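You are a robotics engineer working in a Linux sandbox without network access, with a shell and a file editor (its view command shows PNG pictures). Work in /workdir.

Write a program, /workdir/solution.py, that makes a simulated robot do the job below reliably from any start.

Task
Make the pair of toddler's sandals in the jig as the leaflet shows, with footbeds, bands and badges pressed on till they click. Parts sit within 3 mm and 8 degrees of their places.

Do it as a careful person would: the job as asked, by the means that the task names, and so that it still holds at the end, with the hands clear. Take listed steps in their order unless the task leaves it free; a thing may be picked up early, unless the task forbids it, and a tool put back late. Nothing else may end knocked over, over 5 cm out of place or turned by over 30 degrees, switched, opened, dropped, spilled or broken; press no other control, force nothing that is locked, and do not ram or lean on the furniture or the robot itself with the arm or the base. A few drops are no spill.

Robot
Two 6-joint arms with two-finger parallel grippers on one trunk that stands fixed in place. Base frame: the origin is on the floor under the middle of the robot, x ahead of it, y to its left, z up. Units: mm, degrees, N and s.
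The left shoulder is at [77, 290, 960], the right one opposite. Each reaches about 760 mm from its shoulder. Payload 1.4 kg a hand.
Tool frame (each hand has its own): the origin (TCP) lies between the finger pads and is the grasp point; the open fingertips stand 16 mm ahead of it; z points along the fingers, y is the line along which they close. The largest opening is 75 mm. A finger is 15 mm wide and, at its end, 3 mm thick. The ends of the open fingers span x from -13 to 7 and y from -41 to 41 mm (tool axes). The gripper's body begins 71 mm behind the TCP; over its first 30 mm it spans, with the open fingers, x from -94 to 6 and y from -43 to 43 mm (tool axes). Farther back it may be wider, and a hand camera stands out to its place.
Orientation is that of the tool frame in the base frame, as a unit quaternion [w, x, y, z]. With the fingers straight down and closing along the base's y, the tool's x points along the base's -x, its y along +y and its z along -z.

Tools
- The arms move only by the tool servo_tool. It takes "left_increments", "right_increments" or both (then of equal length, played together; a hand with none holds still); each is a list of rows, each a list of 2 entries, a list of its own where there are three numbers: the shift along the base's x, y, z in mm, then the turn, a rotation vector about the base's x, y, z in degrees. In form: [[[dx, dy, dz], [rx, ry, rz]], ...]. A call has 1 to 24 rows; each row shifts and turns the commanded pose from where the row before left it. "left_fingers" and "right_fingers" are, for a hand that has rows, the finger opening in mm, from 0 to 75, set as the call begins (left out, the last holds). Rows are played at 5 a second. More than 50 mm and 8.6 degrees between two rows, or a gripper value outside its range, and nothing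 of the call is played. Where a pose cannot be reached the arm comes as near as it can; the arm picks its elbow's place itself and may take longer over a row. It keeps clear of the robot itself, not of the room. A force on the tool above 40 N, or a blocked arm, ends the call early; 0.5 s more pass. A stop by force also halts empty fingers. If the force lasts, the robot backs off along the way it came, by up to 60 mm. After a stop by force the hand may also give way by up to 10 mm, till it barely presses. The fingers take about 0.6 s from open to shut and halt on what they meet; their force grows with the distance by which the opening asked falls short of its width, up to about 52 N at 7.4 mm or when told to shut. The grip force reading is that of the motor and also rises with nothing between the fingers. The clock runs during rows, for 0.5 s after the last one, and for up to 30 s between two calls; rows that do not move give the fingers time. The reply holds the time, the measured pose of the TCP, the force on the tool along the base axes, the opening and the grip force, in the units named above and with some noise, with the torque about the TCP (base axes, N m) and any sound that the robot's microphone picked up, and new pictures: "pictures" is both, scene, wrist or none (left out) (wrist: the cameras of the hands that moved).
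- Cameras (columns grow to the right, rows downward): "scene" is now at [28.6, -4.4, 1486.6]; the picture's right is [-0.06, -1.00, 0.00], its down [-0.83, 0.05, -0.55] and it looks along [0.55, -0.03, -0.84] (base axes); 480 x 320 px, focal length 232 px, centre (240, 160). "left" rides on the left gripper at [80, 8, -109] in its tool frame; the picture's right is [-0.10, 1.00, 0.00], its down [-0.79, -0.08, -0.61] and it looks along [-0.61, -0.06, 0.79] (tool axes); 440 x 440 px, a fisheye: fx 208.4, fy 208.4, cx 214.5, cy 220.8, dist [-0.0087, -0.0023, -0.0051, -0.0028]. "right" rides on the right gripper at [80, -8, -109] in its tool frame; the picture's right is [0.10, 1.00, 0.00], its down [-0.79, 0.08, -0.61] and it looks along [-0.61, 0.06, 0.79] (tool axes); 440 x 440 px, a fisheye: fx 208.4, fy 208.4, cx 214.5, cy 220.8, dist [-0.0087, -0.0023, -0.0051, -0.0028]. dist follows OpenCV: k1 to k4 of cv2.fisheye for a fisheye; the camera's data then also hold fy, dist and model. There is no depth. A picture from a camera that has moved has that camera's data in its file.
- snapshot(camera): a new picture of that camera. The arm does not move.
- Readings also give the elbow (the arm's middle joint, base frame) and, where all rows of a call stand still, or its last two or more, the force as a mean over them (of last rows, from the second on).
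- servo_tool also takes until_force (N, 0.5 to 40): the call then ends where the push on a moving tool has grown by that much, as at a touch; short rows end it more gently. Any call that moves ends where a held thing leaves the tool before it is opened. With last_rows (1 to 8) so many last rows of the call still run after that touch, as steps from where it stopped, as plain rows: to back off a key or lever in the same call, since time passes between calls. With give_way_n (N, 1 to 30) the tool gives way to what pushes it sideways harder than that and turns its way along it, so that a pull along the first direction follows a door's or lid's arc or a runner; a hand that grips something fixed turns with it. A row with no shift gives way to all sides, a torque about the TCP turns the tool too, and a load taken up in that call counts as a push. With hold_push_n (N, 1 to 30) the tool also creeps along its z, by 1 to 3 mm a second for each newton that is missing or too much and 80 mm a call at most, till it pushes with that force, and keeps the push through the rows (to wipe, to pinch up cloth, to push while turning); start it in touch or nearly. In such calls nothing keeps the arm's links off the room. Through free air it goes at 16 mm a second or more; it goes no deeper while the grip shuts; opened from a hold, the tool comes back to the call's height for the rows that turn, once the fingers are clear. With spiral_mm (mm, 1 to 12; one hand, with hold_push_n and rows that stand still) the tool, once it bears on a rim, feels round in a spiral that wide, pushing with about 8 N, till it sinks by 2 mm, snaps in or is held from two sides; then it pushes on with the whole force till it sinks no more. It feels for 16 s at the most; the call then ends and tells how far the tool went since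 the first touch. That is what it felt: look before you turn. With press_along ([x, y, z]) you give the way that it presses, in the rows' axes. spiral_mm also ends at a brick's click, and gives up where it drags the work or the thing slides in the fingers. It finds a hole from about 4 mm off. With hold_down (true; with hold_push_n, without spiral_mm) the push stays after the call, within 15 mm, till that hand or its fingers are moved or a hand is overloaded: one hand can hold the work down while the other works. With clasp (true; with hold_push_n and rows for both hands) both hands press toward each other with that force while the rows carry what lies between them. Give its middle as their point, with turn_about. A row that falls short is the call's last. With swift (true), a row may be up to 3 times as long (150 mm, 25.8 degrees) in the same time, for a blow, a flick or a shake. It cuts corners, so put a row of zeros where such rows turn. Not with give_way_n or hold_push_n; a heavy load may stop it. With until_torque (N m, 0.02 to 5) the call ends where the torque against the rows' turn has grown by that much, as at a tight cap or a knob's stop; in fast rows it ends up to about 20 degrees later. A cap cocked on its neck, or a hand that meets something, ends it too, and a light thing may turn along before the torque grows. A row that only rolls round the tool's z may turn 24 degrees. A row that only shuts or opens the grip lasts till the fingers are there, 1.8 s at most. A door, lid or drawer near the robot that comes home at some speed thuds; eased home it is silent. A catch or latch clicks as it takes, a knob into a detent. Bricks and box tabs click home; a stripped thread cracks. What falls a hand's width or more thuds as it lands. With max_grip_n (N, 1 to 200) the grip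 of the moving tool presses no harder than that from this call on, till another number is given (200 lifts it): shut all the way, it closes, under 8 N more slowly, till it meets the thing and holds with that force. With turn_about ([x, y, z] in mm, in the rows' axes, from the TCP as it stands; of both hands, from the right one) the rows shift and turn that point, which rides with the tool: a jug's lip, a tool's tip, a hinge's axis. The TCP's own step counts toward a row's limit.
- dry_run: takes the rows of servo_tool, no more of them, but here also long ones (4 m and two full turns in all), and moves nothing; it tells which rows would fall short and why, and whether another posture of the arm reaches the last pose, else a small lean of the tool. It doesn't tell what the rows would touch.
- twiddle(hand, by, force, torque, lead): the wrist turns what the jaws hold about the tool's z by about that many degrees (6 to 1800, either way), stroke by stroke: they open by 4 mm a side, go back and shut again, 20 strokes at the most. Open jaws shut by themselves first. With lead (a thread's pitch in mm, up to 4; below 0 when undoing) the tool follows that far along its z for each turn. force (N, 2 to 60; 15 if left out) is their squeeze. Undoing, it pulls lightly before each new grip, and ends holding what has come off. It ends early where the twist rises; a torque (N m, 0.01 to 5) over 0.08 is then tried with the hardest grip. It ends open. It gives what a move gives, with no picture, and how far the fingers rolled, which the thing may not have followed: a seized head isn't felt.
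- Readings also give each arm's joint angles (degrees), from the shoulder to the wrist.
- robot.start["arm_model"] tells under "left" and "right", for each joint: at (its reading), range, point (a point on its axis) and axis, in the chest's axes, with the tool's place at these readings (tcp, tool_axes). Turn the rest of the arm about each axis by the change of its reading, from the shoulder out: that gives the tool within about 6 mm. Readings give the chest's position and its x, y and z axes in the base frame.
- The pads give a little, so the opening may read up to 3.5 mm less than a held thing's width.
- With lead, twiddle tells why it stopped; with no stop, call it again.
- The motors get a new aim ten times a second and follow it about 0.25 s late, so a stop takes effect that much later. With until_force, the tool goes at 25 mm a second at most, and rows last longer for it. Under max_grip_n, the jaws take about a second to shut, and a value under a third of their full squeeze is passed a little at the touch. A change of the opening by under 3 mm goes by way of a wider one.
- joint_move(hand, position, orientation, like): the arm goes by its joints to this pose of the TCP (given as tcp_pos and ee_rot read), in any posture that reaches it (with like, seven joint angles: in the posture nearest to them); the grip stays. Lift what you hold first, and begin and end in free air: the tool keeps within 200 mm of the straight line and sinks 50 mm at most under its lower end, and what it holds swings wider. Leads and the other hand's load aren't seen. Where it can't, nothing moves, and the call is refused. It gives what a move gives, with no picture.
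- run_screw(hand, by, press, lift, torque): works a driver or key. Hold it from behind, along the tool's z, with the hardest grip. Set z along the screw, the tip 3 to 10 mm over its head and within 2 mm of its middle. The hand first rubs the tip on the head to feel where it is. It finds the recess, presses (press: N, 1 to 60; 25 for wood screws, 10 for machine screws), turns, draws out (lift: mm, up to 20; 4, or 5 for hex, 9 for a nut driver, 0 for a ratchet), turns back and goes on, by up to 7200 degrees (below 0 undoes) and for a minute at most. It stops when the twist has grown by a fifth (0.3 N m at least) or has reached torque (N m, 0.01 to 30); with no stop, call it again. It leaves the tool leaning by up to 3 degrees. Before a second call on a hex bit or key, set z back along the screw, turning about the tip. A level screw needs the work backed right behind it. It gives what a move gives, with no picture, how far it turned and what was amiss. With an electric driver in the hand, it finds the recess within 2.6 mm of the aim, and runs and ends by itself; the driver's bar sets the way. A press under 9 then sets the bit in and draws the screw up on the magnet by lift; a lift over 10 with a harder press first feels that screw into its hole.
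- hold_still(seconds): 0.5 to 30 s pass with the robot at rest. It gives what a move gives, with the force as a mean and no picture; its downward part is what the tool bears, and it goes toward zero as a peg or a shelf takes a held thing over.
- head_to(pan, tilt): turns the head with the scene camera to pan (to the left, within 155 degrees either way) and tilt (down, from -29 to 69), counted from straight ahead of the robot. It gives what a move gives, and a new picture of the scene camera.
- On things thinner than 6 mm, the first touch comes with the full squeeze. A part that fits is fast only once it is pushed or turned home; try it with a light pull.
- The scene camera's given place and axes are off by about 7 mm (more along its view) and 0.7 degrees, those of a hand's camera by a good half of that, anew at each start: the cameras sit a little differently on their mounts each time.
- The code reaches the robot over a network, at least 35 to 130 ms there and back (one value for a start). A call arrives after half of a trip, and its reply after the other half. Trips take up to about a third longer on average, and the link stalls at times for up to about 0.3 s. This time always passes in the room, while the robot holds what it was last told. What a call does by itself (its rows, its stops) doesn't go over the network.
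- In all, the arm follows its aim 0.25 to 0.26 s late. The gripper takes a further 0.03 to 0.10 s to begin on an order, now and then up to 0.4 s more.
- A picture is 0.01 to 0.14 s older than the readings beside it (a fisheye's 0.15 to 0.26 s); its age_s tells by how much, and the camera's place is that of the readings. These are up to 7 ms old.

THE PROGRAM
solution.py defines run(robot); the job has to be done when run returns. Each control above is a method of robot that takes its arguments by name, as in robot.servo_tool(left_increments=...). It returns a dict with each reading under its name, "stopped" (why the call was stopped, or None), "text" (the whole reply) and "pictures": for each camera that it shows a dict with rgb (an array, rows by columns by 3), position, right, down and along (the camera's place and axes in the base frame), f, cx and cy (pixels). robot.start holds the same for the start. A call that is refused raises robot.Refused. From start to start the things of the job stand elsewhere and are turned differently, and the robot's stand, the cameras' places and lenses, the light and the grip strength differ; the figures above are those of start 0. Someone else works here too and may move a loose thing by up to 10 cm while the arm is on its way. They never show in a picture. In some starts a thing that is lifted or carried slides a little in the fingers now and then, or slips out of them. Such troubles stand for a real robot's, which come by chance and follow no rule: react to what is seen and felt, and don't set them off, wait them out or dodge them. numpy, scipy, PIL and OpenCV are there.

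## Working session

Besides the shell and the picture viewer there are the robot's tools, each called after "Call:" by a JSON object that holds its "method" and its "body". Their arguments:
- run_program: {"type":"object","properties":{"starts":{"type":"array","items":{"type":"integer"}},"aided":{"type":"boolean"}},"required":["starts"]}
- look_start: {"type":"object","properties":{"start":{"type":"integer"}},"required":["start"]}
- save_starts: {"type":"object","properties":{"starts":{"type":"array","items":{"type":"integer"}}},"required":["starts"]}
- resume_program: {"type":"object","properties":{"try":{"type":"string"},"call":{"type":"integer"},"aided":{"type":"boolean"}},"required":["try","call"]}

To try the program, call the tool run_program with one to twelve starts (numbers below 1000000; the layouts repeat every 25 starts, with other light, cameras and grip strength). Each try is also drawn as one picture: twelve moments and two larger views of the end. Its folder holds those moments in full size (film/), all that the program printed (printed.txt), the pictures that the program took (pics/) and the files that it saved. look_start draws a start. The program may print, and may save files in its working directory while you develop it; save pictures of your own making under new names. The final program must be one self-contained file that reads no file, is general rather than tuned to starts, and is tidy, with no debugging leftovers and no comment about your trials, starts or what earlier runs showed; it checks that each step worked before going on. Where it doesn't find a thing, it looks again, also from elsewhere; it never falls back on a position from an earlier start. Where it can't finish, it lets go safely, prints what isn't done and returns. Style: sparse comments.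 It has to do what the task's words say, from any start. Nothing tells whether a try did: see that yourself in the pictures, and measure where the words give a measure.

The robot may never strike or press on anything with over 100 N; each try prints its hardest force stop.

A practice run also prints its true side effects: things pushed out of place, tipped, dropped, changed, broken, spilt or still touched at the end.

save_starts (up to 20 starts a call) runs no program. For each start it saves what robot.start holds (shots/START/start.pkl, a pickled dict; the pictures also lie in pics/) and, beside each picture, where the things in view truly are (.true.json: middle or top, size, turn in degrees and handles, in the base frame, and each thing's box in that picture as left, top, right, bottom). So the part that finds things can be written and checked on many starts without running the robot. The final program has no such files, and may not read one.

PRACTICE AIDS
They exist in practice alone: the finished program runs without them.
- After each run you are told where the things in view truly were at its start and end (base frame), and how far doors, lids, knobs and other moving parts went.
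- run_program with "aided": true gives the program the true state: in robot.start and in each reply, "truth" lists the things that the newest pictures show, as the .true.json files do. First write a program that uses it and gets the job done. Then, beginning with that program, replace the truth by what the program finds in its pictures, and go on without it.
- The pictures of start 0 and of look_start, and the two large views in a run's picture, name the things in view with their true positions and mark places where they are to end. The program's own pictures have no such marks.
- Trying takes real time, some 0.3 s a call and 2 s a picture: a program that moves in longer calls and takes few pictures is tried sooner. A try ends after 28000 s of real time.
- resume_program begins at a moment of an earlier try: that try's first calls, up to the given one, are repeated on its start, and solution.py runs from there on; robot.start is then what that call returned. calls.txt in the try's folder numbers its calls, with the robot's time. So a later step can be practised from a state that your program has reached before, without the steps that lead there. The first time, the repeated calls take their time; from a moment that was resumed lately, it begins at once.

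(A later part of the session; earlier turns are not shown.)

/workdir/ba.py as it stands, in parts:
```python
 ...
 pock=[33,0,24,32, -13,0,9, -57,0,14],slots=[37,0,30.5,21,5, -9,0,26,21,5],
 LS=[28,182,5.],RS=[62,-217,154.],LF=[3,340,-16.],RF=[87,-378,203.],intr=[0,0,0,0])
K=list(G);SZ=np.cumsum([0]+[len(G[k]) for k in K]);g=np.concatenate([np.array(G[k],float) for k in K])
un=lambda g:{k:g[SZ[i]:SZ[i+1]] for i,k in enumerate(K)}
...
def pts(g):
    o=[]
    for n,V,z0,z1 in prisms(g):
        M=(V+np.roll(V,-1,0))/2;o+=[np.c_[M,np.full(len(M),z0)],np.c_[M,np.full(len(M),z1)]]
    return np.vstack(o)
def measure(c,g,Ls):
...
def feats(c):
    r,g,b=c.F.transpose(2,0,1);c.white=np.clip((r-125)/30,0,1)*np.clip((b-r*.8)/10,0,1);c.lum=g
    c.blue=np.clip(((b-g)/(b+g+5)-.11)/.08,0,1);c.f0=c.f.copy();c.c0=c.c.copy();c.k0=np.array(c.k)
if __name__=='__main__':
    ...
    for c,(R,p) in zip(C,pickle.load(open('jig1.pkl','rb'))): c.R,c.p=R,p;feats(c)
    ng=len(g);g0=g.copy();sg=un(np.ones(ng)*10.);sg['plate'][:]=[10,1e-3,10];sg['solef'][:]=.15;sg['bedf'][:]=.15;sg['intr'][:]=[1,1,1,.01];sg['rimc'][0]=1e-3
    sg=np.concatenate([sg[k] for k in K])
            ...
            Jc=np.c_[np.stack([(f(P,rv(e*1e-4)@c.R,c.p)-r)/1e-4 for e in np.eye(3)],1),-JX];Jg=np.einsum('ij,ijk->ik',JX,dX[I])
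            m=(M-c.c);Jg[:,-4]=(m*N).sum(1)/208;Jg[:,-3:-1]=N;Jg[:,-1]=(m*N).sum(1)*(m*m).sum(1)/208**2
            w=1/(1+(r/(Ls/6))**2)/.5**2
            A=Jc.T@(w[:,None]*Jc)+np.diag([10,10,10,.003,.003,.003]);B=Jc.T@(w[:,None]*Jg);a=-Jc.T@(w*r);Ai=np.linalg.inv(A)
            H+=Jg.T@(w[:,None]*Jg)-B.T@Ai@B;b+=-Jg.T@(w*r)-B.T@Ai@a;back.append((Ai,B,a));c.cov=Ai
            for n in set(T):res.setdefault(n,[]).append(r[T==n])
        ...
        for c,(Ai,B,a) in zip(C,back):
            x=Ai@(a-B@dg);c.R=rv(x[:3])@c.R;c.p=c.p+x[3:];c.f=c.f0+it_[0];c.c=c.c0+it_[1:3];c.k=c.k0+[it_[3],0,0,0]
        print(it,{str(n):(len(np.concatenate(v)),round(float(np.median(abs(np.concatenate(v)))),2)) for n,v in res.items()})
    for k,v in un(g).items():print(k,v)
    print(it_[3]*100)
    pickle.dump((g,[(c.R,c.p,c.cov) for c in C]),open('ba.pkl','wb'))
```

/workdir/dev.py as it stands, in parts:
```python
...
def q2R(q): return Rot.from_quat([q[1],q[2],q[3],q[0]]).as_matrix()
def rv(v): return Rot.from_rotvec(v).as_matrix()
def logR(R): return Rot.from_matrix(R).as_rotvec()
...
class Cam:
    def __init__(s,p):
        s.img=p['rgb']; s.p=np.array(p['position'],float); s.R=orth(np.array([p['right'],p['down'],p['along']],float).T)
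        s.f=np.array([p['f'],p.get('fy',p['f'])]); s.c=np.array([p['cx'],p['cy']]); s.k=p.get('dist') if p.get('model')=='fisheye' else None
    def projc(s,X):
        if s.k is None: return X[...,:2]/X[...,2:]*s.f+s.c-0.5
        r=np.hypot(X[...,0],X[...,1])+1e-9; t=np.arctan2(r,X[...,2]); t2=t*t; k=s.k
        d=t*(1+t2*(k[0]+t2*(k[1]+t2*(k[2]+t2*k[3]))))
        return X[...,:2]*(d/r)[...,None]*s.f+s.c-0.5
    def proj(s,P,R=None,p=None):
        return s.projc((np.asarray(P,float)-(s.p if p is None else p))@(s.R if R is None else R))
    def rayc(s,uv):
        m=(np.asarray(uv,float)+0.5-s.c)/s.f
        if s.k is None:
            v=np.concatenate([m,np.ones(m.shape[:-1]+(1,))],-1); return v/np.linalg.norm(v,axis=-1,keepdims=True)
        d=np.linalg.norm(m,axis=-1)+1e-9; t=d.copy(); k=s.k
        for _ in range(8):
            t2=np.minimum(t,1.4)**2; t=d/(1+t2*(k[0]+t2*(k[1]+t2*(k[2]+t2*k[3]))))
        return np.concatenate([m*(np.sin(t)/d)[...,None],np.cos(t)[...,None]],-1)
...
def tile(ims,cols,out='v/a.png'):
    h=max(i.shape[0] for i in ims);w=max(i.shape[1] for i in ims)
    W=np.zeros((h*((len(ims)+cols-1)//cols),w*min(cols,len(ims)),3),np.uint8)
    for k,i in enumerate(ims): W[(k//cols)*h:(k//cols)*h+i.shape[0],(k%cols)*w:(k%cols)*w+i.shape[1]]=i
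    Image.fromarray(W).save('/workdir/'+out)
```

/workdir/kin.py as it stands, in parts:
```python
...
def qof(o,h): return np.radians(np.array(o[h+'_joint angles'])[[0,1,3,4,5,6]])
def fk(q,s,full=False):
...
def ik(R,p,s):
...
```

```bash
cd /workdir; sed -i "s/sg\['intr'\]\[:\]=\[1,1,1,.01\]/sg['intr'][:]=1e-5/" ba.py; python3 ba.py | grep -v '^ ' | grep -v -e solef -e bedf -e '^rim ' | tail -12; cat > t4.py <<'E'
from ba import *
import matplotlib
E
cat > t4.py <<'E'
from ba import *
g,PO=pickle.load(open('ba.pkl','rb'))
J=np.array([441,50.3,751.5])
for h,s in (('left',1),('right',-1)):
    rows=[]
    for o,(R,p,cov) in zip(L,PO):
        if o['hand']!=h:continue
        c=Cam(o['pictures'][h]);Rt=q2R(o[h+'_ee_rot']);pt=np.array(o[h+'_tcp_pos'])
        if not rows:Rm=Rt.T@c.R;pm=Rt.T@(c.p-pt);print(pm)
        R2=R@Rm.T;p2=p*1.004+J-R2@pm
        q=ik(Rt,pt,s)[0];q2=ik(R2,p2,s)[0]
        rows.append(1)
        if q2 is None: continue
        if h=='left' or o['tag']=='r': print(o['tag'],np.degrees(q).round(1),'e',np.degrees(logR(R2@Rt.T)),(p2-pt).round(1),'dq',np.degrees(q2-q))
E
python3 t4.py | tr -s ' '
```

```text
rimc [ 0.   61.62]
rimwh [6.34 5.76]
sole [-67.83   0.18  27.88  24.49  -0.15  38.74  26.41 -13.29  25.53  50.96 -11.08  25.08]
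h [17.3  13.49]
pock [ 26.37  -0.21  23.64  31.37 -19.42  -0.22   8.52 -64.97  -0.09  13.65]
slots [ 24.49  -0.29  30.79  20.8    4.8  -19.18  -0.03  26.34  20.65   4.79]
LS [ 36.29 182.66   5.62]
RS [  52.38 -211.49  153.55]
LF [ 10.58 335.42 -15.91]
RF [  77.12 -379.57  202.98]
intr [ 0.  0.  0. -0.]
-0.0006824470819668237
[ 79.51 9.06 -108.6 ]
h [31.3 33.1 96. 31.4 94.1 11. ] e [3.11 1.86 0.5 ] [-1.6 9.4 -5. ] dq [-0.28 1.78 -2.09 3.49 1.69 -0.3 ]
h [30.3 35.4 92.4 32.3 93.7 10.1] e [3.05 1.81 0.45] [-2. 8.9 -5.3] dq [-0.19 1.71 -1.99 3.35 1.72 -0.3 ]
h [30.9 33.7 95.5 31.7 93.8 10.2] e [3.07 1.88 0.63] [-0.8 10.6 -5.4] dq [-0.49 1.84 -2.07 3.38 1.64 -0.37]
h [31.1 33.2 96.2 31.6 93.8 10.3] e [3.07 1.82 0.63] [-1.1 10.8 -5.8] dq [-0.48 1.76 -1.81 3.16 1.67 -0.37]
h [31.4 32.5 97.6 30.7 93.8 10.4] e [3.15 1.91 0.69] [-1.3 10.8 -5.7] dq [-0.46 1.79 -1.91 3.36 1.69 -0.3 ]
h [ 32.2 30.5 100.9 29.6 93.8 11.2] e [3.19 1.84 0.6 ] [-1.1 10.9 -5.4] dq [-0.49 1.75 -1.85 3.32 1.68 -0.42]
h [31.2 32.3 97.5 30.4 93.7 10.8] e [3.09 1.69 0.39] [-1.9 8.8 -5.3] dq [-0.16 1.65 -1.78 3.14 1.75 -0.33]
h [31.1 32.8 96.7 30.5 93.7 10.7] e [3.03 1.72 0.46] [-2. 8.6 -5. ] dq [-0.15 1.64 -1.85 3.23 1.71 -0.25]
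h [29.4 31.9 98.6 30.2 93.4 9.1] e [2.96 1.9 0.43] [-2.4 8.9 -5.4] dq [-0.22 1.69 -1.77 3.17 1.64 -0.3 ]
h [30.7 32.8 96.9 30.4 93.5 9.9] e [2.94 1.79 0.65] [-1.3 10.3 -5.2] dq [-0.45 1.61 -1.77 3.17 1.6 -0.32]
h [31. 33. 96.7 30.3 93.4 10.2] e [3.11 1.83 0.67] [-1.1 10.6 -5.1] dq [-0.45 1.69 -1.96 3.41 1.71 -0.34]
h [31.5 33.3 96.4 30.4 93.6 10.6] e [2.95 1.84 0.56] [-1. 10.6 -5.1] dq [-0.51 1.65 -1.87 3.29 1.51 -0.44]
h [32.8 34.4 94.5 31.2 94. 11.9] e [3.11 1.77 0.58] [-0.7 10.6 -5.6] dq [-0.46 1.78 -1.99 3.35 1.62 -0.41]
h [31.4 33.3 96.8 30.8 93.9 11. ] e [3.18 1.9 0.43] [-1.8 9.3 -5.9] dq [-0.24 1.89 -2.03 3.39 1.71 -0.34]
h [31.1 33.2 97. 30.6 93.9 10.7] e [3.1 1.84 0.41] [-2.1 8.8 -5.5] dq [-0.18 1.77 -1.94 3.31 1.7 -0.29]
h [31.1 31.9 95.4 33.2 93.9 10.7] e [3.06 1.87 0.49] [-2. 9.1 -6.2] dq [-0.24 1.82 -1.83 3.16 1.66 -0.27]
h [31.1 32.4 96.7 31.4 93.8 10.6] e [3.15 1.74 0.49] [-2. 9. -5.] dq [-0.17 1.68 -1.9 3.31 1.82 -0.25]
h [31.1 32.8 96.8 30.9 93.9 10.7] e [3.08 1.84 0.46] [-1.8 9.3 -5. ] dq [-0.26 1.72 -1.97 3.39 1.67 -0.33]
h [31.1 33.3 96.9 30.4 93.9 10.7] e [3.05 1.84 0.37] [-1.9 8.9 -4.9] dq [-0.21 1.71 -1.99 3.4 1.64 -0.37]
h [31.1 34.2 98.3 28. 93.9 10.7] e [3.03 1.83 0.46] [-1.7 9.3 -5. ] dq [-0.28 1.7 -1.98 3.39 1.63 -0.34]
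h [31.2 33.4 97.3 29.8 93.9 10.7] e [3.07 1.86 0.57] [-1.6 10.1 -6. ] dq [-0.38 1.77 -1.82 3.2 1.65 -0.33]
h [31.2 33.1 97. 30.2 93.9 10.7] e [3.16 1.9 0.59] [-1.4 10.2 -5.9] dq [-0.37 1.83 -1.98 3.37 1.71 -0.33]
h [31.4 33.4 96.1 31.7 96.8 19.8] e [2.97 1.76 0.58] [-1. 10. -4.8] dq [-0.41 1.68 -1.93 3.25 1.61 -0.33]
h [31.1 33.1 96.8 30.9 93.8 10.7] e [3.15 1.89 0.43] [-2.1 9. -5.6] dq [-0.19 1.83 -2. 3.39 1.72 -0.29]
h [30.8 32.9 97.1 30.4 90.5 1.2] e [3.01 1.93 0.52] [-1.8 10.2 -6.2] dq [-0.41 1.76 -1.78 3.21 1.57 -0.39]
h [31. 33. 96.7 30.9 93.4 10.2] e [3.01 1.82 0.56] [-1.7 9.6 -5.5] dq [-0.33 1.71 -1.82 3.2 1.65 -0.28]
r [ 33.9 36.4 92.7 23.4 91.9 -31.3] e [2.99 1.85 0.7 ] [-0.7 13.7 -7.5] dq [-0.82 1.44 -1.34 3.07 1.27 -0.76]
r [ 6.6 18.2 109.2 23.3 85.8 31.4] e [1.65 3. 0.94] [-2.7 0.9 -7.1] dq [ 0.58 2.02 -2.28 3.38 1.84 0.76]
r [ 31.3 25.6 107.7 29.1 85.9 -31.1] e [2.94 2.04 0.65] [-0.6 12.7 -4.6] dq [-0.92 1.66 -1.72 3.36 1.34 -0.67]
r [22.6 45. 72.8 48.9 91.9 43.1] e [2.82 2.01 0.43] [-2.9 4.2 -3.7] dq [ 0.33 2.14 -3.3 4.12 1.94 0.37]
r [ 3.5 30.5 78. 71.6 75.6 -60.8] e [1.39 2.55 0.34] [-2.7 3.9 -0.7] dq [-0.03 2.01 -2.67 3.21 1.22 0.35]
r [23.5 59. 42.1 82.7 90.4 72.4] e [3.1 1.74 0.23] [ 1.9 4.5 -2.6] dq [ 0.14 6.45 -11.78 8.18 2.1 0.56]
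r [ 2.1 19.2 100.4 72.3 62.4 -81.1] e [1.26 2.47 0.07] [-1.1 3.3 -1.9] dq [-0. 2.06 -1.94 2.22 1.12 0.37]
r [32.9 28.7 95.7 37.8 86.2 82.4] e [3.68 1.74 0.55] [ 1.8 7.1 -7.9] dq [-0.08 2.46 -3.26 4.26 2.2 -0.14]
r [34.6 60.9 45.1 78.4 95.6 50.9] e [3.16 0.8 0.21] [ 3.5 7.3 -1.4] dq [-0.22 4.18 -7.38 5.67 2.14 0.2 ]
r [ 0.8 2. 130.5 32.6 72.8 -97.1] e [0.98 3.14 0.67] [-2.9 4.5 -6.2] dq [-0.26 2.41 -1.87 2.56 1.01 0.19]
r [ 6.8 10.7 119.3 25.4 90.8 -50.3] e [1.18 2.71 0.73] [-4.2 4.1 -5. ] dq [-0.12 1.67 -1.5 2.67 1.02 0.23]
r [10.7 43.3 65.3 81.5 94.1 37.6] e [ 2.01 2.39 -0.41] [2.4 0.3 2.9] dq [ 0.51 3.9 -6.65 5.51 1.46 0.4 ]
r [ 7.3 40.5 88. 26.1 112.1 8.6] e [1.24 2.58 0.47] [-4.3 -1.2 -5.3] dq [ 0.56 1.88 -2.43 3.52 1.23 0.62]
r [ -4.7 11.5 106. 55.4 78.5 -9.4] e [0.91 2.9 0.36] [-3.9 0.4 -1.7] dq [ 0.43 1.74 -1.64 2.59 1.21 0.68]
r [ 9.4 38.1 83.5 42.9 100.6 -31.6] e [1.43 2.55 0.43] [-4.5 2.6 -1.5] dq [ 0.13 1.62 -2.41 3.6 1.1 0.3 ]
r [ 14.1 24.7 96.9 76.7 71.3 -90.9] e [ 1.97 2.33 -0.02] [ 2.1 8.2 -0.1] dq [-0.75 2.59 -2.94 3.16 1.54 -0.28]
r [22.4 35.5 70.9 70.2 80.1 19.3] e [2.9 2.12 0.42] [ 0.3 6.1 -1.9] dq [-0.09 2.75 -3.94 4.21 1.88 0.27]
r [ 18.7 37.9 82.1 37.4 89.3 -13.3] e [2.11 2.34 0.69] [-4. 5.4 -5.2] dq [ 0.01 1.71 -2.16 3.34 1.41 0.2 ]
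r [20.4 46.8 62.5 43.5 87.3 23. ] e [2.58 2.41 0.95] [-2.1 6.1 -7.9] dq [ 0.02 2.59 -3.79 4.35 1.85 0.2 ]
r [ 8.8 33.3 96.6 46.4 103.8 9. ] e [1.53 2.64 0.23] [-2.4 1.5 0.8] dq [ 0.28 2.03 -2.97 3.91 1.12 0.47]
r [35.2 34.3 93.4 58. 96.1 49.1] e [ 3.48 0.98 -0.01] [ 2.7 7.7 -0.1] dq [-0.19 2.15 -2.95 3.62 2.3 0.09]
r [ 8. 17.2 103.6 45.6 95.2 -69.2] e [1.31 2.63 0.52] [-3.8 4.7 -2.8] dq [-0.21 1.68 -1.76 2.87 0.98 0.12]
r [13.2 48.7 63.1 56.3 87.1 64.6] e [2.73 2.57 0.7 ] [-1.2 2. -4. ] dq [ 0.52 3.24 -5.63 5.5 2.25 0.82]
r [ 12.3 42.6 67. 55.5 113.9 37.4] e [2.28 1.91 0.35] [-4.1 -1.5 -4.4] dq [ 0.93 2.03 -2.4 3.11 2.05 0.9 ]
r [26.2 50.9 63.4 44.3 95.5 47.4] e [3.19 1.74 0.53] [-3.1 5.1 -7.3] dq [ 0.36 2.29 -3.29 4. 2.26 0.13]
r [ 8. 33.5 83.8 64.3 92. -26.5] e [1.49 2.45 0.37] [-1.5 2.2 1.5] dq [ 0.13 2.19 -3.19 3.67 1.11 0.56]
[ 79.73 -5.7 -110.06]
r [26.5 36.5 67.9 62.7 94.3 60.8] e [-2.29 -0.38 0.98] [-4.6 -1.6 -5.4] dq [ 0.9 -0.38 1.56 -0.55 2.14 -0.57]
r [45.3 62.6 43.2 80.8 93.6 5. ] e [-1.85 -1.14 1.36] [ 2.4 -5.7 -2.2] dq [ 0.19 -0.21 1.14 -0.48 2.23 -0.92]
r [ 33.1 47. 54.2 49.7 96.3 -16.8] e [-2.06 -0.11 0.46] [ 1. -6.2 -5.9] dq [-0.11 0.31 0.74 -0.18 1.29 -1.37]
r [ 33.5 38.2 83.1 61.3 69. -33.6] e [-1.9 -0.85 0.98] [ 5. -7.3 -4. ] dq [-0.3 0.81 -0.63 0.57 2.11 -1.25]
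r [ 14.6 6.5 113.2 43.4 74.8 -30.7] e [-1.87 -0.22 0.64] [-0.2 -4.9 -4. ] dq [ 0.12 0.22 0.49 -0.19 1.64 -1.06]
r [ 20.5 36.2 88.9 45.8 87.1 -71.1] e [-1.86 0.31 0.91] [ 4.4 -4.4 -0.9] dq [-0.14 1.41 -1.98 1.57 1.46 -1.28]
r [ 23.4 46.2 64.6 43.2 105.4 -2.5] e [-2.12 0.41 0.4 ] [-0.8 -5. -3.2] dq [ 0.07 0.53 -0.13 0.51 1.46 -1.11]
r [ 25.2 35.4 74.3 51.2 105.6 12.4] e [-2.22 0.08 0.76] [-1.1 -4.8 -3.5] dq [ 0.23 0.18 0.7 -0.2 1.7 -1.19]
r [ 12.3 61.3 43.1 80.8 61.3 -62.8] e [-1.61 -0.25 1.3 ] [ 3.1 -2.6 -4.8] dq [ 0.26 2.06 -3.13 1.63 1.72 -1. ]
r [ 29.3 47.5 67.9 65.3 68.6 -56.6] e [-1.91 -0.36 1.14] [ 4.4 -5.4 -4.5] dq [-0.11 1.51 -1.78 1.34 1.87 -1.29]
r [ 30.7 4. 124.9 23.3 102.2 -8.9] e [-2.22 -0.21 0.47] [ 1.5 -6.5 -2.9] dq [-0.17 0.55 0.27 -0.22 1.49 -1.54]
r [11. 18.5 94.5 52.1 84.9 8.1] e [-1.91 -0.17 0.74] [-3.4 -3.4 -3.8] dq [ 0.46 -0.49 1.36 -0.61 1.77 -0.76]
r [52.1 48.3 53.2 73.3 99.6 -7.7] e [-2.13 -0.97 1.17] [ 2.4 -5.4 -1.7] dq [ 0.16 0.2 0.45 0.23 1.98 -1.2 ]
r [ 36.3 34.1 81.2 67.7 98.8 -29.4] e [-2.02 -0.13 1.31] [ 5.3 -4.5 0.1] dq [-0.14 1.17 -1.32 1.02 1.79 -1.36]
r [ 15. 42.8 70. 47.7 76.4 -19.1] e [-2.08 -0.04 0.59] [-0.5 -4.2 -4.6] dq [ 0.23 0.42 0.06 0.25 1.79 -1.02]
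r [ 19.3 37. 74.7 48.6 72.8 -67.3] e [-2.04 0.14 0.52] [ 3.7 -4.4 -4.9] dq [-0.03 1.58 -1.78 1.33 1.6 -1.19]
r [ 34. 11.4 105.8 36.3 78. -17.3] e [-2.27 -0.27 0.68] [ 2.3 -6.5 -4.6] dq [-0.19 0.79 -0.38 0.96 1.45 -1.71]
r [ 16.6 57.6 33.6 79.2 76.2 -76.1] e [-1.72 0.14 0.84] [ 3.3 -3. -3.3] dq [ 0.09 3.23 -5.51 3.14 1.47 -1.03]
r [ 22.4 53. 57.6 66.1 82.9 -30.3] e [-2.02 0.04 0.95] [ 1.7 -5.9 -2.4] dq [-0.02 0.99 -1.16 1.09 1.8 -1.07]
r [ 33.5 10.3 113. 31.6 104.7 40.3] e [-2.36 -0.37 0.61] [-1. -5.1 -5.3] dq [ 0.38 0.34 0.77 -0.42 1.87 -1.15]
r [ 26.8 42.3 69.9 64.6 103.3 -10.8] e [-1.98 -0.15 1.15] [ 0.1 -3.1 -0.1] dq [ 0.39 0.22 0.12 0.21 1.79 -0.88]
r [17.7 41.1 65.9 60.3 87. -5.1] e [-2.03 0.01 0.87] [-1.6 -4.3 -3.7] dq [ 0.29 0.03 0.74 -0.11 1.76 -0.98]
r [ 35.5 54.7 57. 37.7 95.4 -23.4] e [-2.21 -0.32 0.46] [ 0.2 -5.7 -4.4] dq [ 0.05 0.32 0.36 0.2 1.51 -1.37]
r [ 41.1 38.8 70. 73.4 105.4 -0.6] e [-1.92 -0.41 1.21] [ 3.5 -5.9 -0.3] dq [-0.12 0.35 0. 0.23 1.77 -1.31]
r [ 24.2 43.5 72.7 64.3 107.3 46. ] e [-2.02 0.01 1.44] [-2.5 -1.5 -1.2] dq [ 0.76 0.1 0.39 0.15 1.84 -0.69]
r [33.6 23.6 91.2 65.3 99.7 12.4] e [-2.12 -0.41 1.12] [ 1.4 -5.5 -0.4] dq [ 0.19 0.27 0.04 0.35 2. -0.94]
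```

```bash
cd /workdir; cat >> kin.py <<'E'
def grav(q,s):
    R,p,P,A=fk(q,s,True)
    C=np.array([(P[1]+P[2])/2,(P[2]+P[3])/2,(P[3]+P[4])/2,P[4],p-R@[40,0,100]]);m=np.array([1.4,1.,.45,.4,.8])
    t=np.zeros(6)
    for j in range(1,6): t[j]=-(m[j-1:]*np.cross(A[j],C[j-1:]-P[j])[:,2]).sum()*.00981
    return t
E
cat > t4.py <<'E'
from ba import *
g,PO=pickle.load(open('ba.pkl','rb'))
ALL=pickle.load(open('runs/006_start2/log.pkl','rb'))
for h,s in (('left',1),('right',-1)):
    Dt=[]
    for o,(R,p,cov) in zip(L,PO):
        if o['hand']!=h:continue
        c=Cam(o['pictures'][h]);Rt=q2R(o[h+'_ee_rot']);pt=np.array(o[h+'_tcp_pos'])
        if not Dt:Rm=Rt.T@c.R;pm=Rt.T@(c.p-pt)
        q=qof(o,h);qc=ik(o['cmd'][1],o['cmd'][0],s)[0]
        W=np.linalg.cholesky(np.linalg.inv(cov+np.diag([1e-3]*3+[.2]*3)**2)).T
        Dt.append((q,Rt,pt,R,p,W,grav(q,s),np.degrees(qc-q),o['tag'],c))
    def model(x,d,mode):
        q,Rt,pt,R,p,W,tau,lag,tag,c=d
        dq=x[:6]+x[6:12]*tau+x[12:18]*np.clip(lag/.15,-1,1)
        R0,p0=fk(q,s);R1,p1=fk(q+np.radians(dq),s)
        if mode==0:Ra,pa=R1@R0.T@Rt,pt+p1-p0;Rc,pc=Ra@Rm,pa+Ra@pm
        else: Ra=R1@R0.T;Rc,pc=Ra@c.R,Ra@(c.p-p0)+p1;Ra=Ra@Rt
        Rc=Rc@rv(np.radians(x[18:21]));pc=pc+Ra@x[21:24]
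        Rj=rv(np.radians(x[24:27]));return np.r_[logR(Rj.T@Rc@R.T),Rj.T@(pc-[441,50.3,751.5]-x[27:30])/(1+x[30]/100)-p]
    for mode in (0,1):
      for name,sg in (('off',[3]*6+[1e-4]*12+[.5]*3+[4]*3+[1e-4]*6+[1]),('+grav',[3]*6+[1]*6+[1e-4]*6+[.5]*3+[4]*3+[1e-4]*6+[1]),('+bl',[3]*6+[1]*12+[.5]*3+[4]*3+[1e-4]*6+[1]),('+base',[3]*6+[1]*12+[.5]*3+[4]*3+[1]*3+[5]*3+[1])):
        if mode and name!='+bl':continue
        sg=np.array(sg)
        f=lambda y:np.r_[np.concatenate([d[5]@model(y*sg,d,mode) for d in Dt]),y]
        r=least_squares(f,np.zeros(31),loss='soft_l1',max_nfev=12);x=r.x*sg
        E=np.array([model(x,d,mode) for d in Dt]);E[:,:3]*=57.3
        print(h,mode,name,round(r.cost),'rms',np.sqrt((E[26:]**2).mean(0)));print('    ',x[:6],x[6:12],x[12:18],'\n    ',x[18:24],x[24:])
E
time python3 t4.py
```

```text
left 0 off 1059 rms [0.45 0.44 0.21 1.9  4.01 1.95]
     [-0.51  1.95 -1.7   2.7   1.36 -0.42] [-0. -0. -0.  0. -0. -0.] [-0. -0. -0. -0.  0.  0.] 
     [ 0.1   0.16  0.17  0.53 -0.75 -4.8 ] [-0.   -0.    0.   -0.    0.   -0.    1.59]
left 0 +grav 1118 rms [0.49 0.25 0.23 2.36 4.91 1.6 ]
     [-0.23  2.43 -0.36  2.61  1.58 -0.2 ] [-0.   -0.09 -0.2   0.5  -0.02  0.  ] [-0. -0. -0. -0.  0.  0.] 
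     [ 0.07  0.08  0.06 -1.56  0.14 -0.74] [-0.   -0.    0.   -0.    0.   -0.    0.47]
left 0 +bl 1031 rms [0.48 0.25 0.24 1.95 4.57 1.65]
     [-0.26  2.44 -0.6   2.59  1.54 -0.22] [-0.   -0.07 -0.21  0.7  -0.02  0.  ] [-0.02 -0.03 -0.04 -0.04  0.06  0.05] 
     [ 0.08  0.09  0.07 -0.67  0.06 -1.35] [-0.   -0.    0.   -0.    0.   -0.    0.53]
left 0 +base 538 rms [0.49 0.23 0.16 1.19 1.57 1.09]
     [-0.51  1.29 -0.43  1.47  1.17  0.27] [-0.   -0.09  0.2   0.49  0.    0.  ] [-0.02 -0.04 -0.02 -0.04  0.05  0.02] 
     [-0.1   0.08  0.1   1.9  -0.94 -1.38] [-0.67 -0.19  0.57 -6.58  1.97 -0.31  0.62]
left 1 +bl 1134 rms [0.43 0.28 0.25 2.03 4.72 1.88]
     [-0.21  1.55 -0.4   2.78  1.6  -0.16] [-0.    0.01 -0.22  0.3  -0.01  0.  ] [-0.05 -0.04 -0.05 -0.    0.06  0.02] 
     [ 0.09  0.07  0.04 -1.36  0.46 -0.54] [-0.   -0.    0.   -0.    0.   -0.    0.25]
right 0 off 541 rms [0.22 0.27 0.16 1.35 1.13 1.32]
     [ 0.31  1.27 -1.11  0.98  1.78 -1.02] [-0. -0.  0.  0.  0.  0.] [-0. -0.  0. -0.  0. -0.] 
     [-0.24 -0.16 -0.11  3.27 -2.61 -1.76] [ 0.    0.   -0.   -0.   -0.   -0.    0.98]
right 0 +grav 526 rms [0.22 0.23 0.16 1.29 1.2  1.18]
     [ 0.35  1.37 -1.71  1.19  1.84 -1.  ] [ 0.   -0.01  0.08  0.32  0.52  0.11] [-0. -0.  0. -0.  0. -0.] 
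     [-0.33 -0.14 -0.06  3.19 -2.51  0.07] [ 0.    0.   -0.   -0.   -0.   -0.    0.77]
right 0 +bl 632 rms [0.25 0.28 0.2  2.05 1.67 1.12]
     [ 0.24  0.22 -0.05 -0.03  1.91 -1.11] [ 0.    0.03  0.06  0.04 -0.    0.  ] [-0.02 -0.07  0.09 -0.04  0.02  0.03] 
     [ 0.   -0.04 -0.05  0.08 -0.61 -0.07] [ 0.    0.   -0.   -0.   -0.    0.    0.06]
right 0 +base 488 rms [0.25 0.25 0.15 1.78 1.22 0.83]
     [ 0.16  0.31 -0.12 -0.1   1.63 -0.91] [-0.    0.01  0.12  0.09 -0.01  0.  ] [-0.   -0.06  0.05 -0.04  0.08  0.04] 
     [-0.03 -0.07 -0.04  0.58 -0.95 -0.13] [ 0.28  0.16 -0.19 -1.06 -0.33  0.14  0.11]
right 1 +bl 552 rms [0.27 0.25 0.19 1.3  1.53 1.02]
     [ 0.15  0.51 -0.29  0.09  1.94 -1.21] [0.   0.01 0.07 0.12 0.   0.  ] [-0.01 -0.06  0.06 -0.02  0.09  0.02] 
     [-0.03 -0.02 -0.06  0.61 -0.03 -0.2 ] [ 0.    0.   -0.   -0.   -0.    0.    0.11]
real	0m23.041s
user	0m32.945s
sys	0m0.132s
```

```bash
cd /workdir; cat > t5.py <<'E'
from dev import *
for s in (0,1,2,3,4,25):
  S=pickle.load(open(f'shots/{s}/start.pkl','rb'))
  for h in ('left','right'):
    c=Cam(S['pictures'][h]);g=c.img.astype(np.float32).mean(2)
    a=np.radians(np.arange(0,360,2.));r=np.arange(200,250,.25);U=(c.c[0]-.5+np.cos(a)[:,None]*r).astype(np.float32);V=(c.c[1]-.5+np.sin(a)[:,None]*r).astype(np.float32)
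    P=cv2.remap(g,U,V,cv2.INTER_LINEAR,borderMode=cv2.BORDER_REPLICATE);d=P[:,:-8]-P[:,8:];k=d.argmax(1);i=np.arange(len(a));m=(d[i,k]>25)&(U[i,k]>6)&(U[i,k]<433)&(V[i,k]>6)&(V[i,k]<433)
    x=least_squares(lambda x:x[0]+x[1]*np.cos(a[m])+x[2]*np.sin(a[m])-r[k+4][m],[220,0,0],loss='cauchy',f_scale=.3).x
    print(s,h,x.round(2),m.sum())
E
python3 t5.py
python3 - <<'E'
s=open('/workdir/ba.py').read()
s=s.replace("intr=[0,0,0,0]","intr=[0]*8").replace("sg['intr'][:]=1e-5","sg['intr'][:]=np.array([2,2,2,.01]*2)*float(sys.argv[1])")
s=s.replace("m=(M-c.c);Jg[:,-4]=(m*N).sum(1)/208;Jg[:,-3:-1]=N;Jg[:,-1]=(m*N).sum(1)*(m*m).sum(1)/208**2","m=(M-c.c);e=ng-(8 if c.o['hand']=='left' else 4);Jg[:,e]=(m*N).sum(1)/208;Jg[:,e+1:e+3]=N;Jg[:,e+3]=(m*N).sum(1)*(m*m).sum(1)/208**2")
s=s.replace("x=Ai@(a-B@dg);","it_=un(g)['intr'][:4] if c.o['hand']=='left' else un(g)['intr'][4:];x=Ai@(a-B@dg);")
s=s.replace("for c in C]),open","for c in C]),open").replace("    print(it_[3]*100)","""    print(un(g)['intr'][[3,7]]*100)
    X=pts(g);ims=[]
    for c in (C[0],C[27],C[52],C[83]):
        I,M,N,T=measure(c,g,2);uv=c.proj(X[I]);r=np.einsum('ij,ij->i',M-uv,N);im=cv2.resize(c.img,None,fx=2,fy=2,interpolation=cv2.INTER_CUBIC)
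        for a,n,d in zip(uv,N,r): cv2.line(im,tuple(np.int32((a+.25)*2*8)),tuple(np.int32((a+.25+n*d*12)*2*8)),(255,0,0),1,cv2.LINE_AA,3)
        ims.append(im[:620])
    tile(ims,2)""")
open('/workdir/ba.py','w').write(s)
E
python3 ba.py 1 | grep -v '^ ' | grep -v -e solef -e bedf -e '^rim ' | tail -14
```

```text
0 left [226.61   0.47   0.55] 114
0 right [226.64   0.38   0.58] 108
1 left [226.36   0.48   0.52] 118
1 right [226.46   0.53   0.53] 118
2 left [226.83   0.57   0.53] 109
2 right [226.38   0.48   0.52] 120
3 left [226.49   0.51   0.56] 119
3 right [226.64   0.41   0.57] 128
4 left [226.42   0.48   0.54] 127
4 right [226.48   0.47   0.5 ] 121
25 left [226.44   0.48   0.54] 116
25 right [226.39   0.46   0.54] 125
7 {'pock': (2403, 0.1), 'bed': (1820, 0.15), 'rim': (41101, 0.21), 'sole': (10844, 0.06), 'plate': (14452, 0.14), 'slot': (226, 0.12)}
plate [215.24 238.    11.45]
rimc [ 0.   61.62]
rimwh [6.35 5.74]
sole [-67.35   0.09  28.    25.05  -0.23  38.88  34.99 -12.37  25.55  51.53 -11.13  25.19]
h [17.25 13.49]
pock [ 26.95  -0.27  23.7   31.46 -18.93  -0.22   8.54 -64.59  -0.09  13.67]
slots [ 25.09  -0.3   30.86  20.85   4.82 -18.75  -0.13  26.39  20.75   4.77]
LS [ 35.93 182.59   5.59]
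RS [  53.03 -211.83  153.6 ]
LF [ 10.2  335.75 -15.9 ]
RF [  78.21 -380.21  203.32]
intr [ 0.54  1.54  0.01 -0.    0.98  1.03 -0.75 -0.  ]
[-0.2  -0.43]
```

View /workdir/v/a.png

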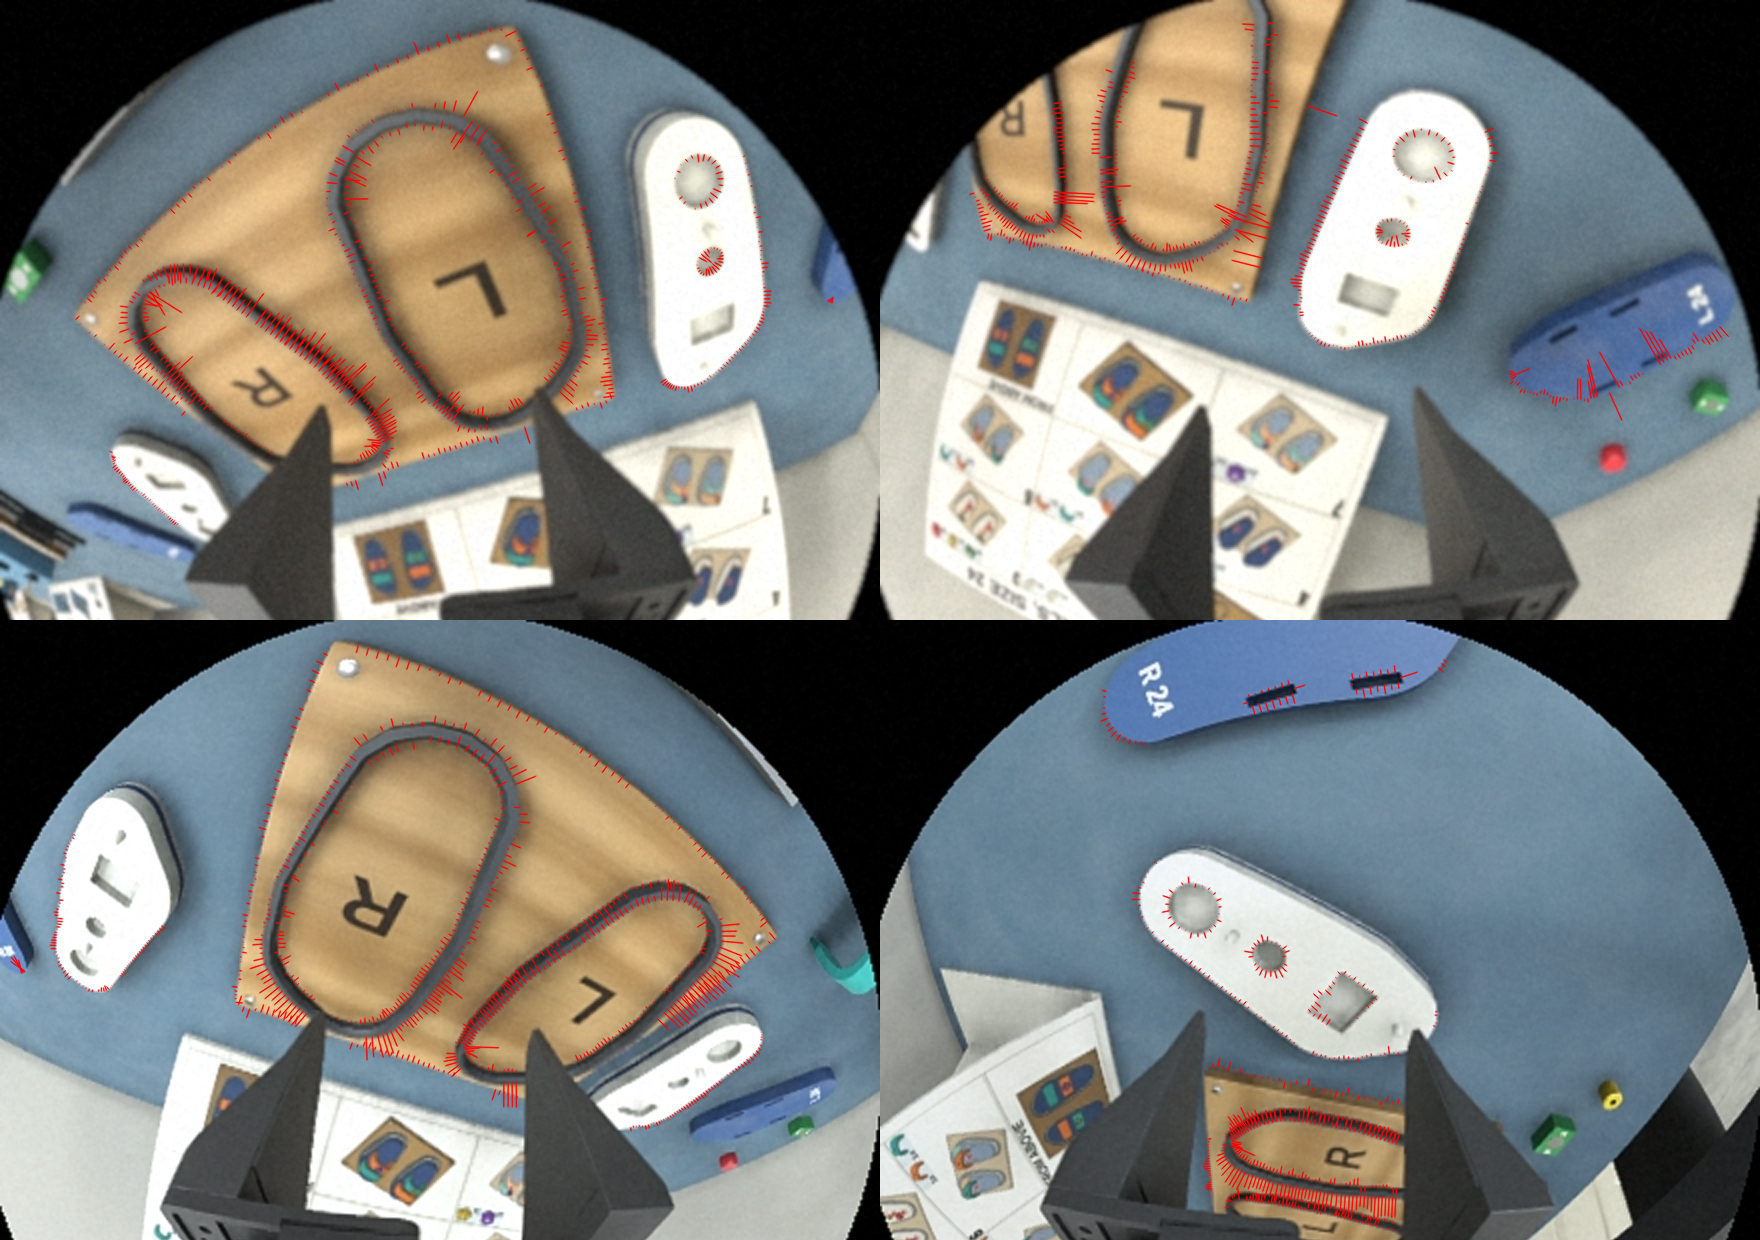

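```bash
cd /workdir; python3 - <<'E'
s=open('dev.py').read()
s=s.replace("*s.f+s.c-0.5","*s.f+s.c").replace("+0.5-s.c","-s.c").replace("s.c=np.array([p['cx'],p['cy']]);","s.c=np.array([p['cx'],p['cy']])-(0 if 'dist' in p else .5);")
open('dev.py','w').write(s)
s=open('ba.py').read()
s=s.replace("w=1/(1+(r/(Ls/6))**2)/.5**2","E=np.stack([T==n for n in ('plate','rim','sole','pock','bed','slot')],1)*1.;Jc=np.c_[Jc,E];r=r+E@c.dil;w=1/(1+(r/(Ls/6))**2)/np.where(T=='rim',1.5,.5)**2/(1+(np.linalg.norm(P-c.p,axis=1)/220)**4)")
s=s.replace("np.diag([10,10,10,.003,.003,.003]);","np.diag([10,10,10,.003,.003,.003,100,10,100,20,100,20]);").replace("a=-Jc.T@(w*r);","a=-Jc.T@(w*r)-np.r_[[0]*6,c.dil*[100,10,100,20,100,20]];").replace("c.cov=Ai","c.cov=Ai[:6,:6]").replace("c.p=c.p+x[3:];","c.p=c.p+x[3:6];c.dil=c.dil+x[6:];").replace("c.f0=c.f.copy()","c.dil=np.zeros(6);c.f0=c.f.copy()")
s=s.replace("    X=pts(g);ims=[]","    print(np.mean([c.dil for c in C[:52]],0),np.mean([c.dil for c in C[52:]],0));X=pts(g);ims=[]")
open('ba.py','w').write(s)
E
python3 ba.py 1 | grep -e ^intr;  python3 ba.py 1e-5 | grep -v '^ ' | grep -v -e solef -e bedf -e '^rim ' | tail -15
cat > t4.py <<'E'
from ba import *
g,PO=pickle.load(open('ba.pkl','rb'))
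for h,s in (('left',1),('right',-1)):
    Dt=[]
    for o,(R,p,cov) in zip(L,PO):
        if o['hand']!=h:continue
        c=Cam(o['pictures'][h]);Rt=q2R(o[h+'_ee_rot']);pt=np.array(o[h+'_tcp_pos'])
        if not Dt:Rm=Rt.T@c.R;pm=Rt.T@(c.p-pt)
        q=qof(o,h);qc=ik(o['cmd'][1],o['cmd'][0],s)[0]
        W=np.linalg.cholesky(np.linalg.inv(cov+np.diag([1e-3]*3+[.3]*3)**2)).T*(1 if o['tag']=='r' else .4)
        Dt.append((q,Rt,pt,R,p,W,grav(q,s),np.degrees(qc-q),o['tag'],c))
    def model(x,d):
        q,Rt,pt,R,p,W,tau,lag,tag,c=d
        dq=x[:6]+x[6:12]*tau+x[12:18]*np.clip(lag/.15,-1,1)
        R0,p0=fk(q,s);R1,p1=fk(q+np.radians(dq),s)
        Ra,pa=R1@R0.T@Rt,pt+p1-p0;Rc,pc=Ra@Rm,pa+Ra@pm
        Rc=Rc@rv(np.radians(x[18:21]));pc=pc+Ra@x[21:24]
        Rj=rv(np.radians(x[24:27]));return np.r_[logR(Rj.T@Rc@R.T),Rj.T@(pc-[441,50.3,751.5]-x[27:30])/(1+x[30]/100)-p]
    for name,sg in (('off',[3]*6+[1e-4]*12+[.5]*3+[4]*3+[1e-4]*6+[1]),('+grav',[3]*6+[1]*6+[1e-4]*6+[.5]*3+[4]*3+[1e-4]*6+[1]),('+bl',[3]*6+[1]*12+[.5]*3+[4]*3+[1e-4]*6+[1]),('+base',[3]*6+[1]*12+[.5]*3+[4]*3+[1]*3+[5]*3+[1])):
        sg=np.array(sg)
        f=lambda y:np.r_[np.concatenate([d[5]@model(y*sg,d) for d in Dt]),y]
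        y=np.zeros(31)
        for it in range(3):
            r=f(y);Jm=np.stack([(f(y+e*.01)-r)/.01 for e in np.eye(31)],1);w=1/np.sqrt(1+(r/3)**2*(it>0));y-=np.linalg.lstsq(Jm*w[:,None],r*w,rcond=None)[0]
        x=y*sg;E=np.array([model(x,d) for d in Dt])
        E[:,3:]+=np.cross(E[:,:3],[d[2]-d[9].p for d in Dt]);E[:,:3]*=57.3
        print(h,name,round((f(y)**2).sum()),'med',1.48*np.median(abs(E[26:]),0));print('    ',x[:6],x[6:12],x[12:18],'\n    ',x[18:24],x[24:])
    if s>0:
        for d,e in list(zip(Dt,E))[26:]:print(np.degrees(d[0]).round(),e,np.sqrt(np.diag(np.linalg.inv(d[5].T@d[5])))[3:].round(1))
E
time python3 t4.py | tr -s ' '
```

```text
intr [ 0.06  0.93  0.16  0.    0.91  0.1  -1.31 -0.  ]
7 {'pock': (2446, 0.08), 'bed': (1802, 0.15), 'rim': (41088, 0.25), 'plate': (14466, 0.1), 'sole': (10842, 0.06), 'slot': (233, 0.08)}
plate [215.   238.    10.65]
rimc [ 0.   61.36]
rimwh [6.23 6.3 ]
sole [-64.45   0.47  27.84  27.68   0.72  38.44  27.72 -13.26  24.99  54.14 -10.33  24.94]
h [16.83 12.9 ]
pock [ 29.45   0.47  23.36  31.17 -16.08   0.38   8.55 -61.49   0.33  13.65]
slots [ 27.62   0.4   30.69  20.76   4.78 -15.98   0.49  26.26  20.7    4.8 ]
LS [ 32.86 181.34   5.38]
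RS [  54.49 -213.05  153.7 ]
LF [  7.   334.72 -16.01]
RF [  79.45 -378.01  203.27]
intr [ 0.  0.  0.  0.  0.  0. -0. -0.]
[ 0. -0.]
[-0.01 -0.04  0.03  0.04 -0.    0.  ] [ 0.01 -0.03 -0.02 -0.02 -0.   -0.01]
left off 3506 med [0.53 0.29 0.19 2.64 2.8 2.06]
 [-0.76 1.93 -2.41 3.29 1.34 -0.43] [ 0. -0. -0. 0. 0. 0.] [ 0. 0. -0. 0. 0. -0.] 
 [-0.12 0.04 0.13 3.65 -1.79 -6.57] [-0. -0. 0. -0. -0. -0. 3.35]
left +grav 2322 med [0.5 0.39 0.21 2.67 2.35 1.28]
 [-0.75 4.03 1.35 3.66 1.26 -0.45] [-0. -0.13 -0.91 0.87 -0.21 1.78] [-0. 0. -0. 0. 0. -0.] 
 [-0.52 0.15 0.21 5.75 -1.22 -7.69] [-0. -0. 0. -0. -0. -0. 3.48]
left +bl 2207 med [0.48 0.38 0.2 2.18 2.18 1.41]
 [-0.71 3.86 0.82 3.73 1.28 -0.43] [-0. -0.12 -0.81 0.94 0.31 1.38] [-0.02 0.01 0. 0.13 0.1 -0.07] 
 [-0.44 0.18 0.19 6.05 -0.89 -6.83] [-0. -0. 0. -0. -0. -0. 3.45]
left +base 323 med [0.09 0.2 0.14 0.87 0.77 0.51]
 [-0.27 0.22 1.34 2.67 1.13 0.51] [ 0. 0.04 -0.12 0.74 1.56 0.62] [-0. -0.03 -0.01 0.02 -0.05 -0.06] 
 [-0.46 0.09 0.12 3.39 -0.72 -2.09] [ -0.07 1.1 0.42 -16.3 3.47 -3.91 1.13]
[ 34. 36. 93. 24. 92. -31.] [-0.02 0.09 -0.02 -0.14 -0.72 0.03] [0.8 0.5 0.4]
[ 7. 18. 109. 23. 86. 31.] [ 0.04 0.11 -0.13 -0.79 -0.57 -0.08] [0.6 0.5 0.6]
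[ 31. 26. 108. 29. 86. -31.] [-0.03 -0.05 -0.03 -0.28 -0.46 0.02] [0.5 0.5 0.4]
[23. 45. 73. 49. 92. 43.] [ 0.02 -0.03 0.08 1.26 0.82 -0.6 ] [0.7 0.4 0.4]
[ 4. 30. 78. 72. 76. -61.] [-0.07 0.26 -0.08 0.74 0.3 0. ] [1.8 1.3 0.9]
[24. 59. 42. 83. 90. 72.] [-0.13 0.08 -0.1 -0.05 -0.34 0.4 ] [1.3 0.6 0.4]
[ 2. 19. 100. 72. 63. -81.] [ 0.06 0.39 -0.09 0.7 2.3 1.14] [1.9 1.6 1.7]
[33. 29. 96. 38. 86. 82.] [-0.06 -0.15 0.15 -0.36 0.74 -0.22] [0.9 0.8 0.7]
[35. 61. 46. 78. 96. 51.] [ 0.22 0.21 0.03 -1.02 -0.14 -0.55] [0.6 0.5 0.4]
[ 1. 2. 131. 32. 73. -97.] [-0.05 0.13 -0.22 0.44 0.32 -0.11] [0.8 0.6 0.7]
[ 7. 11. 119. 25. 91. -50.] [-0.01 0.21 -0.19 -0.6 -0.23 -0.68] [1. 0.8 0.6]
[11. 43. 66. 81. 94. 38.] [ 0.09 0.01 0.28 -0.97 0.17 -0.43] [2.4 1. 0.9]
[ 7. 40. 88. 26. 112. 9.] [ 0.08 0.18 -0.02 -0.15 0.37 0.12] [0.4 0.4 0.4]
[ -5. 12. 106. 55. 78. -9.] [ 0.76 -0.07 0.35 0.59 -4.27 0.79] [2.9 3.2 1.5]
[ 9. 38. 84. 43. 101. -32.] [-0.01 -0.01 -0.1 0.25 0.03 -0.28] [0.8 0.6 0.4]
[ 14. 25. 97. 77. 71. -91.] [-0.15 0.1 -0.13 0.59 0.57 0.62] [0.9 0.9 1.2]
[22. 36. 71. 70. 80. 19.] [-0.02 -0.37 -0.04 -1.24 -1.1 0.25] [1.8 1. 0.9]
[ 19. 38. 82. 37. 89. -13.] [ 0.17 0.24 -0.01 0.51 1. -0.39] [0.6 0.4 0.4]
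[20. 47. 63. 43. 87. 23.] [ 0.06 0.2 -0.16 -0.37 -0.89 -0.15] [1.4 0.5 0.6]
[ 9. 33. 97. 46. 104. 9.] [ 0.08 -0.13 -0.05 -0.08 -1.05 -0.08] [0.7 0.6 0.5]
[35. 34. 94. 58. 96. 49.] [-0.04 0.04 0.06 -0.05 0.13 -0.69] [0.7 0.9 0.6]
[ 8. 17. 104. 46. 95. -69.] [-0.2 0.22 -0.16 0.99 0. 0.3 ] [2.4 1.4 1. ]
[13. 49. 63. 56. 87. 65.] [ 0.03 0.17 -0.11 0.93 -0.81 -0.86] [1.4 0.6 0.5]
[ 12. 42. 67. 55. 114. 37.] [-0.13 0.11 0.11 0.71 0.47 0.68] [1. 0.6 0.6]
[26. 51. 64. 44. 95. 47.] [-0.24 0.13 0.09 1.44 1.11 0.15] [0.8 0.4 0.4]
[ 8. 34. 84. 64. 92. -26.] [ 0.01 -0.05 -0.2 -0.31 0.23 0.41] [1.6 1.2 0.6]
right off 785 med [0.22 0.28 0.17 1.3 1.35 0.61]
 [ 0.22 0.93 -0.74 0.74 1.63 -1.1 ] [-0. -0. 0. 0. -0. 0.] [-0. -0. 0. -0. 0. -0.] 
 [-0.15 -0.09 -0.06 3. -1.66 -2.52] [ 0. 0. -0. -0. -0. -0. 1.38]
right +grav 690 med [0.26 0.33 0.17 1.05 1.3 0.61]
 [ 0.23 1.45 -1.36 0.98 1.62 -1.08] [ 0. -0.04 0.04 0.28 -0.32 0.26] [-0. -0. 0. -0. 0. -0.] 
 [-0.23 -0.08 -0.07 3.43 -1.51 -1.39] [ 0. 0. -0. -0. -0. -0. 1.25]
right +bl 657 med [0.24 0.33 0.19 1.12 1.3 0.51]
 [ 0.25 1.46 -1.13 0.86 1.68 -1.05] [-0. -0.03 0.01 0.32 -0.24 0.16] [-0. -0.07 -0.04 -0.04 0.06 0.01] 
 [-0.24 -0.05 -0.04 3.44 -1.65 -1.6 ] [ 0. 0. -0. -0. -0. -0. 1.23]
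right +base 295 med [0.15 0.19 0.17 1.12 0.91 0.39]
 [ 0.12 0.21 0.19 0.69 1.37 -0.75] [0. 0.04 0.02 0.62 1.44 0.26] [-0.05 -0.05 -0.06 -0.04 -0.03 -0.01] 
 [-0.39 -0.03 -0.02 3.79 -1.59 1.39] [-0.02 0.86 -0.34 -6.01 -3.73 -4.59 0.59]
real	0m6.319s
user	0m8.879s
sys	0m0.067s
```

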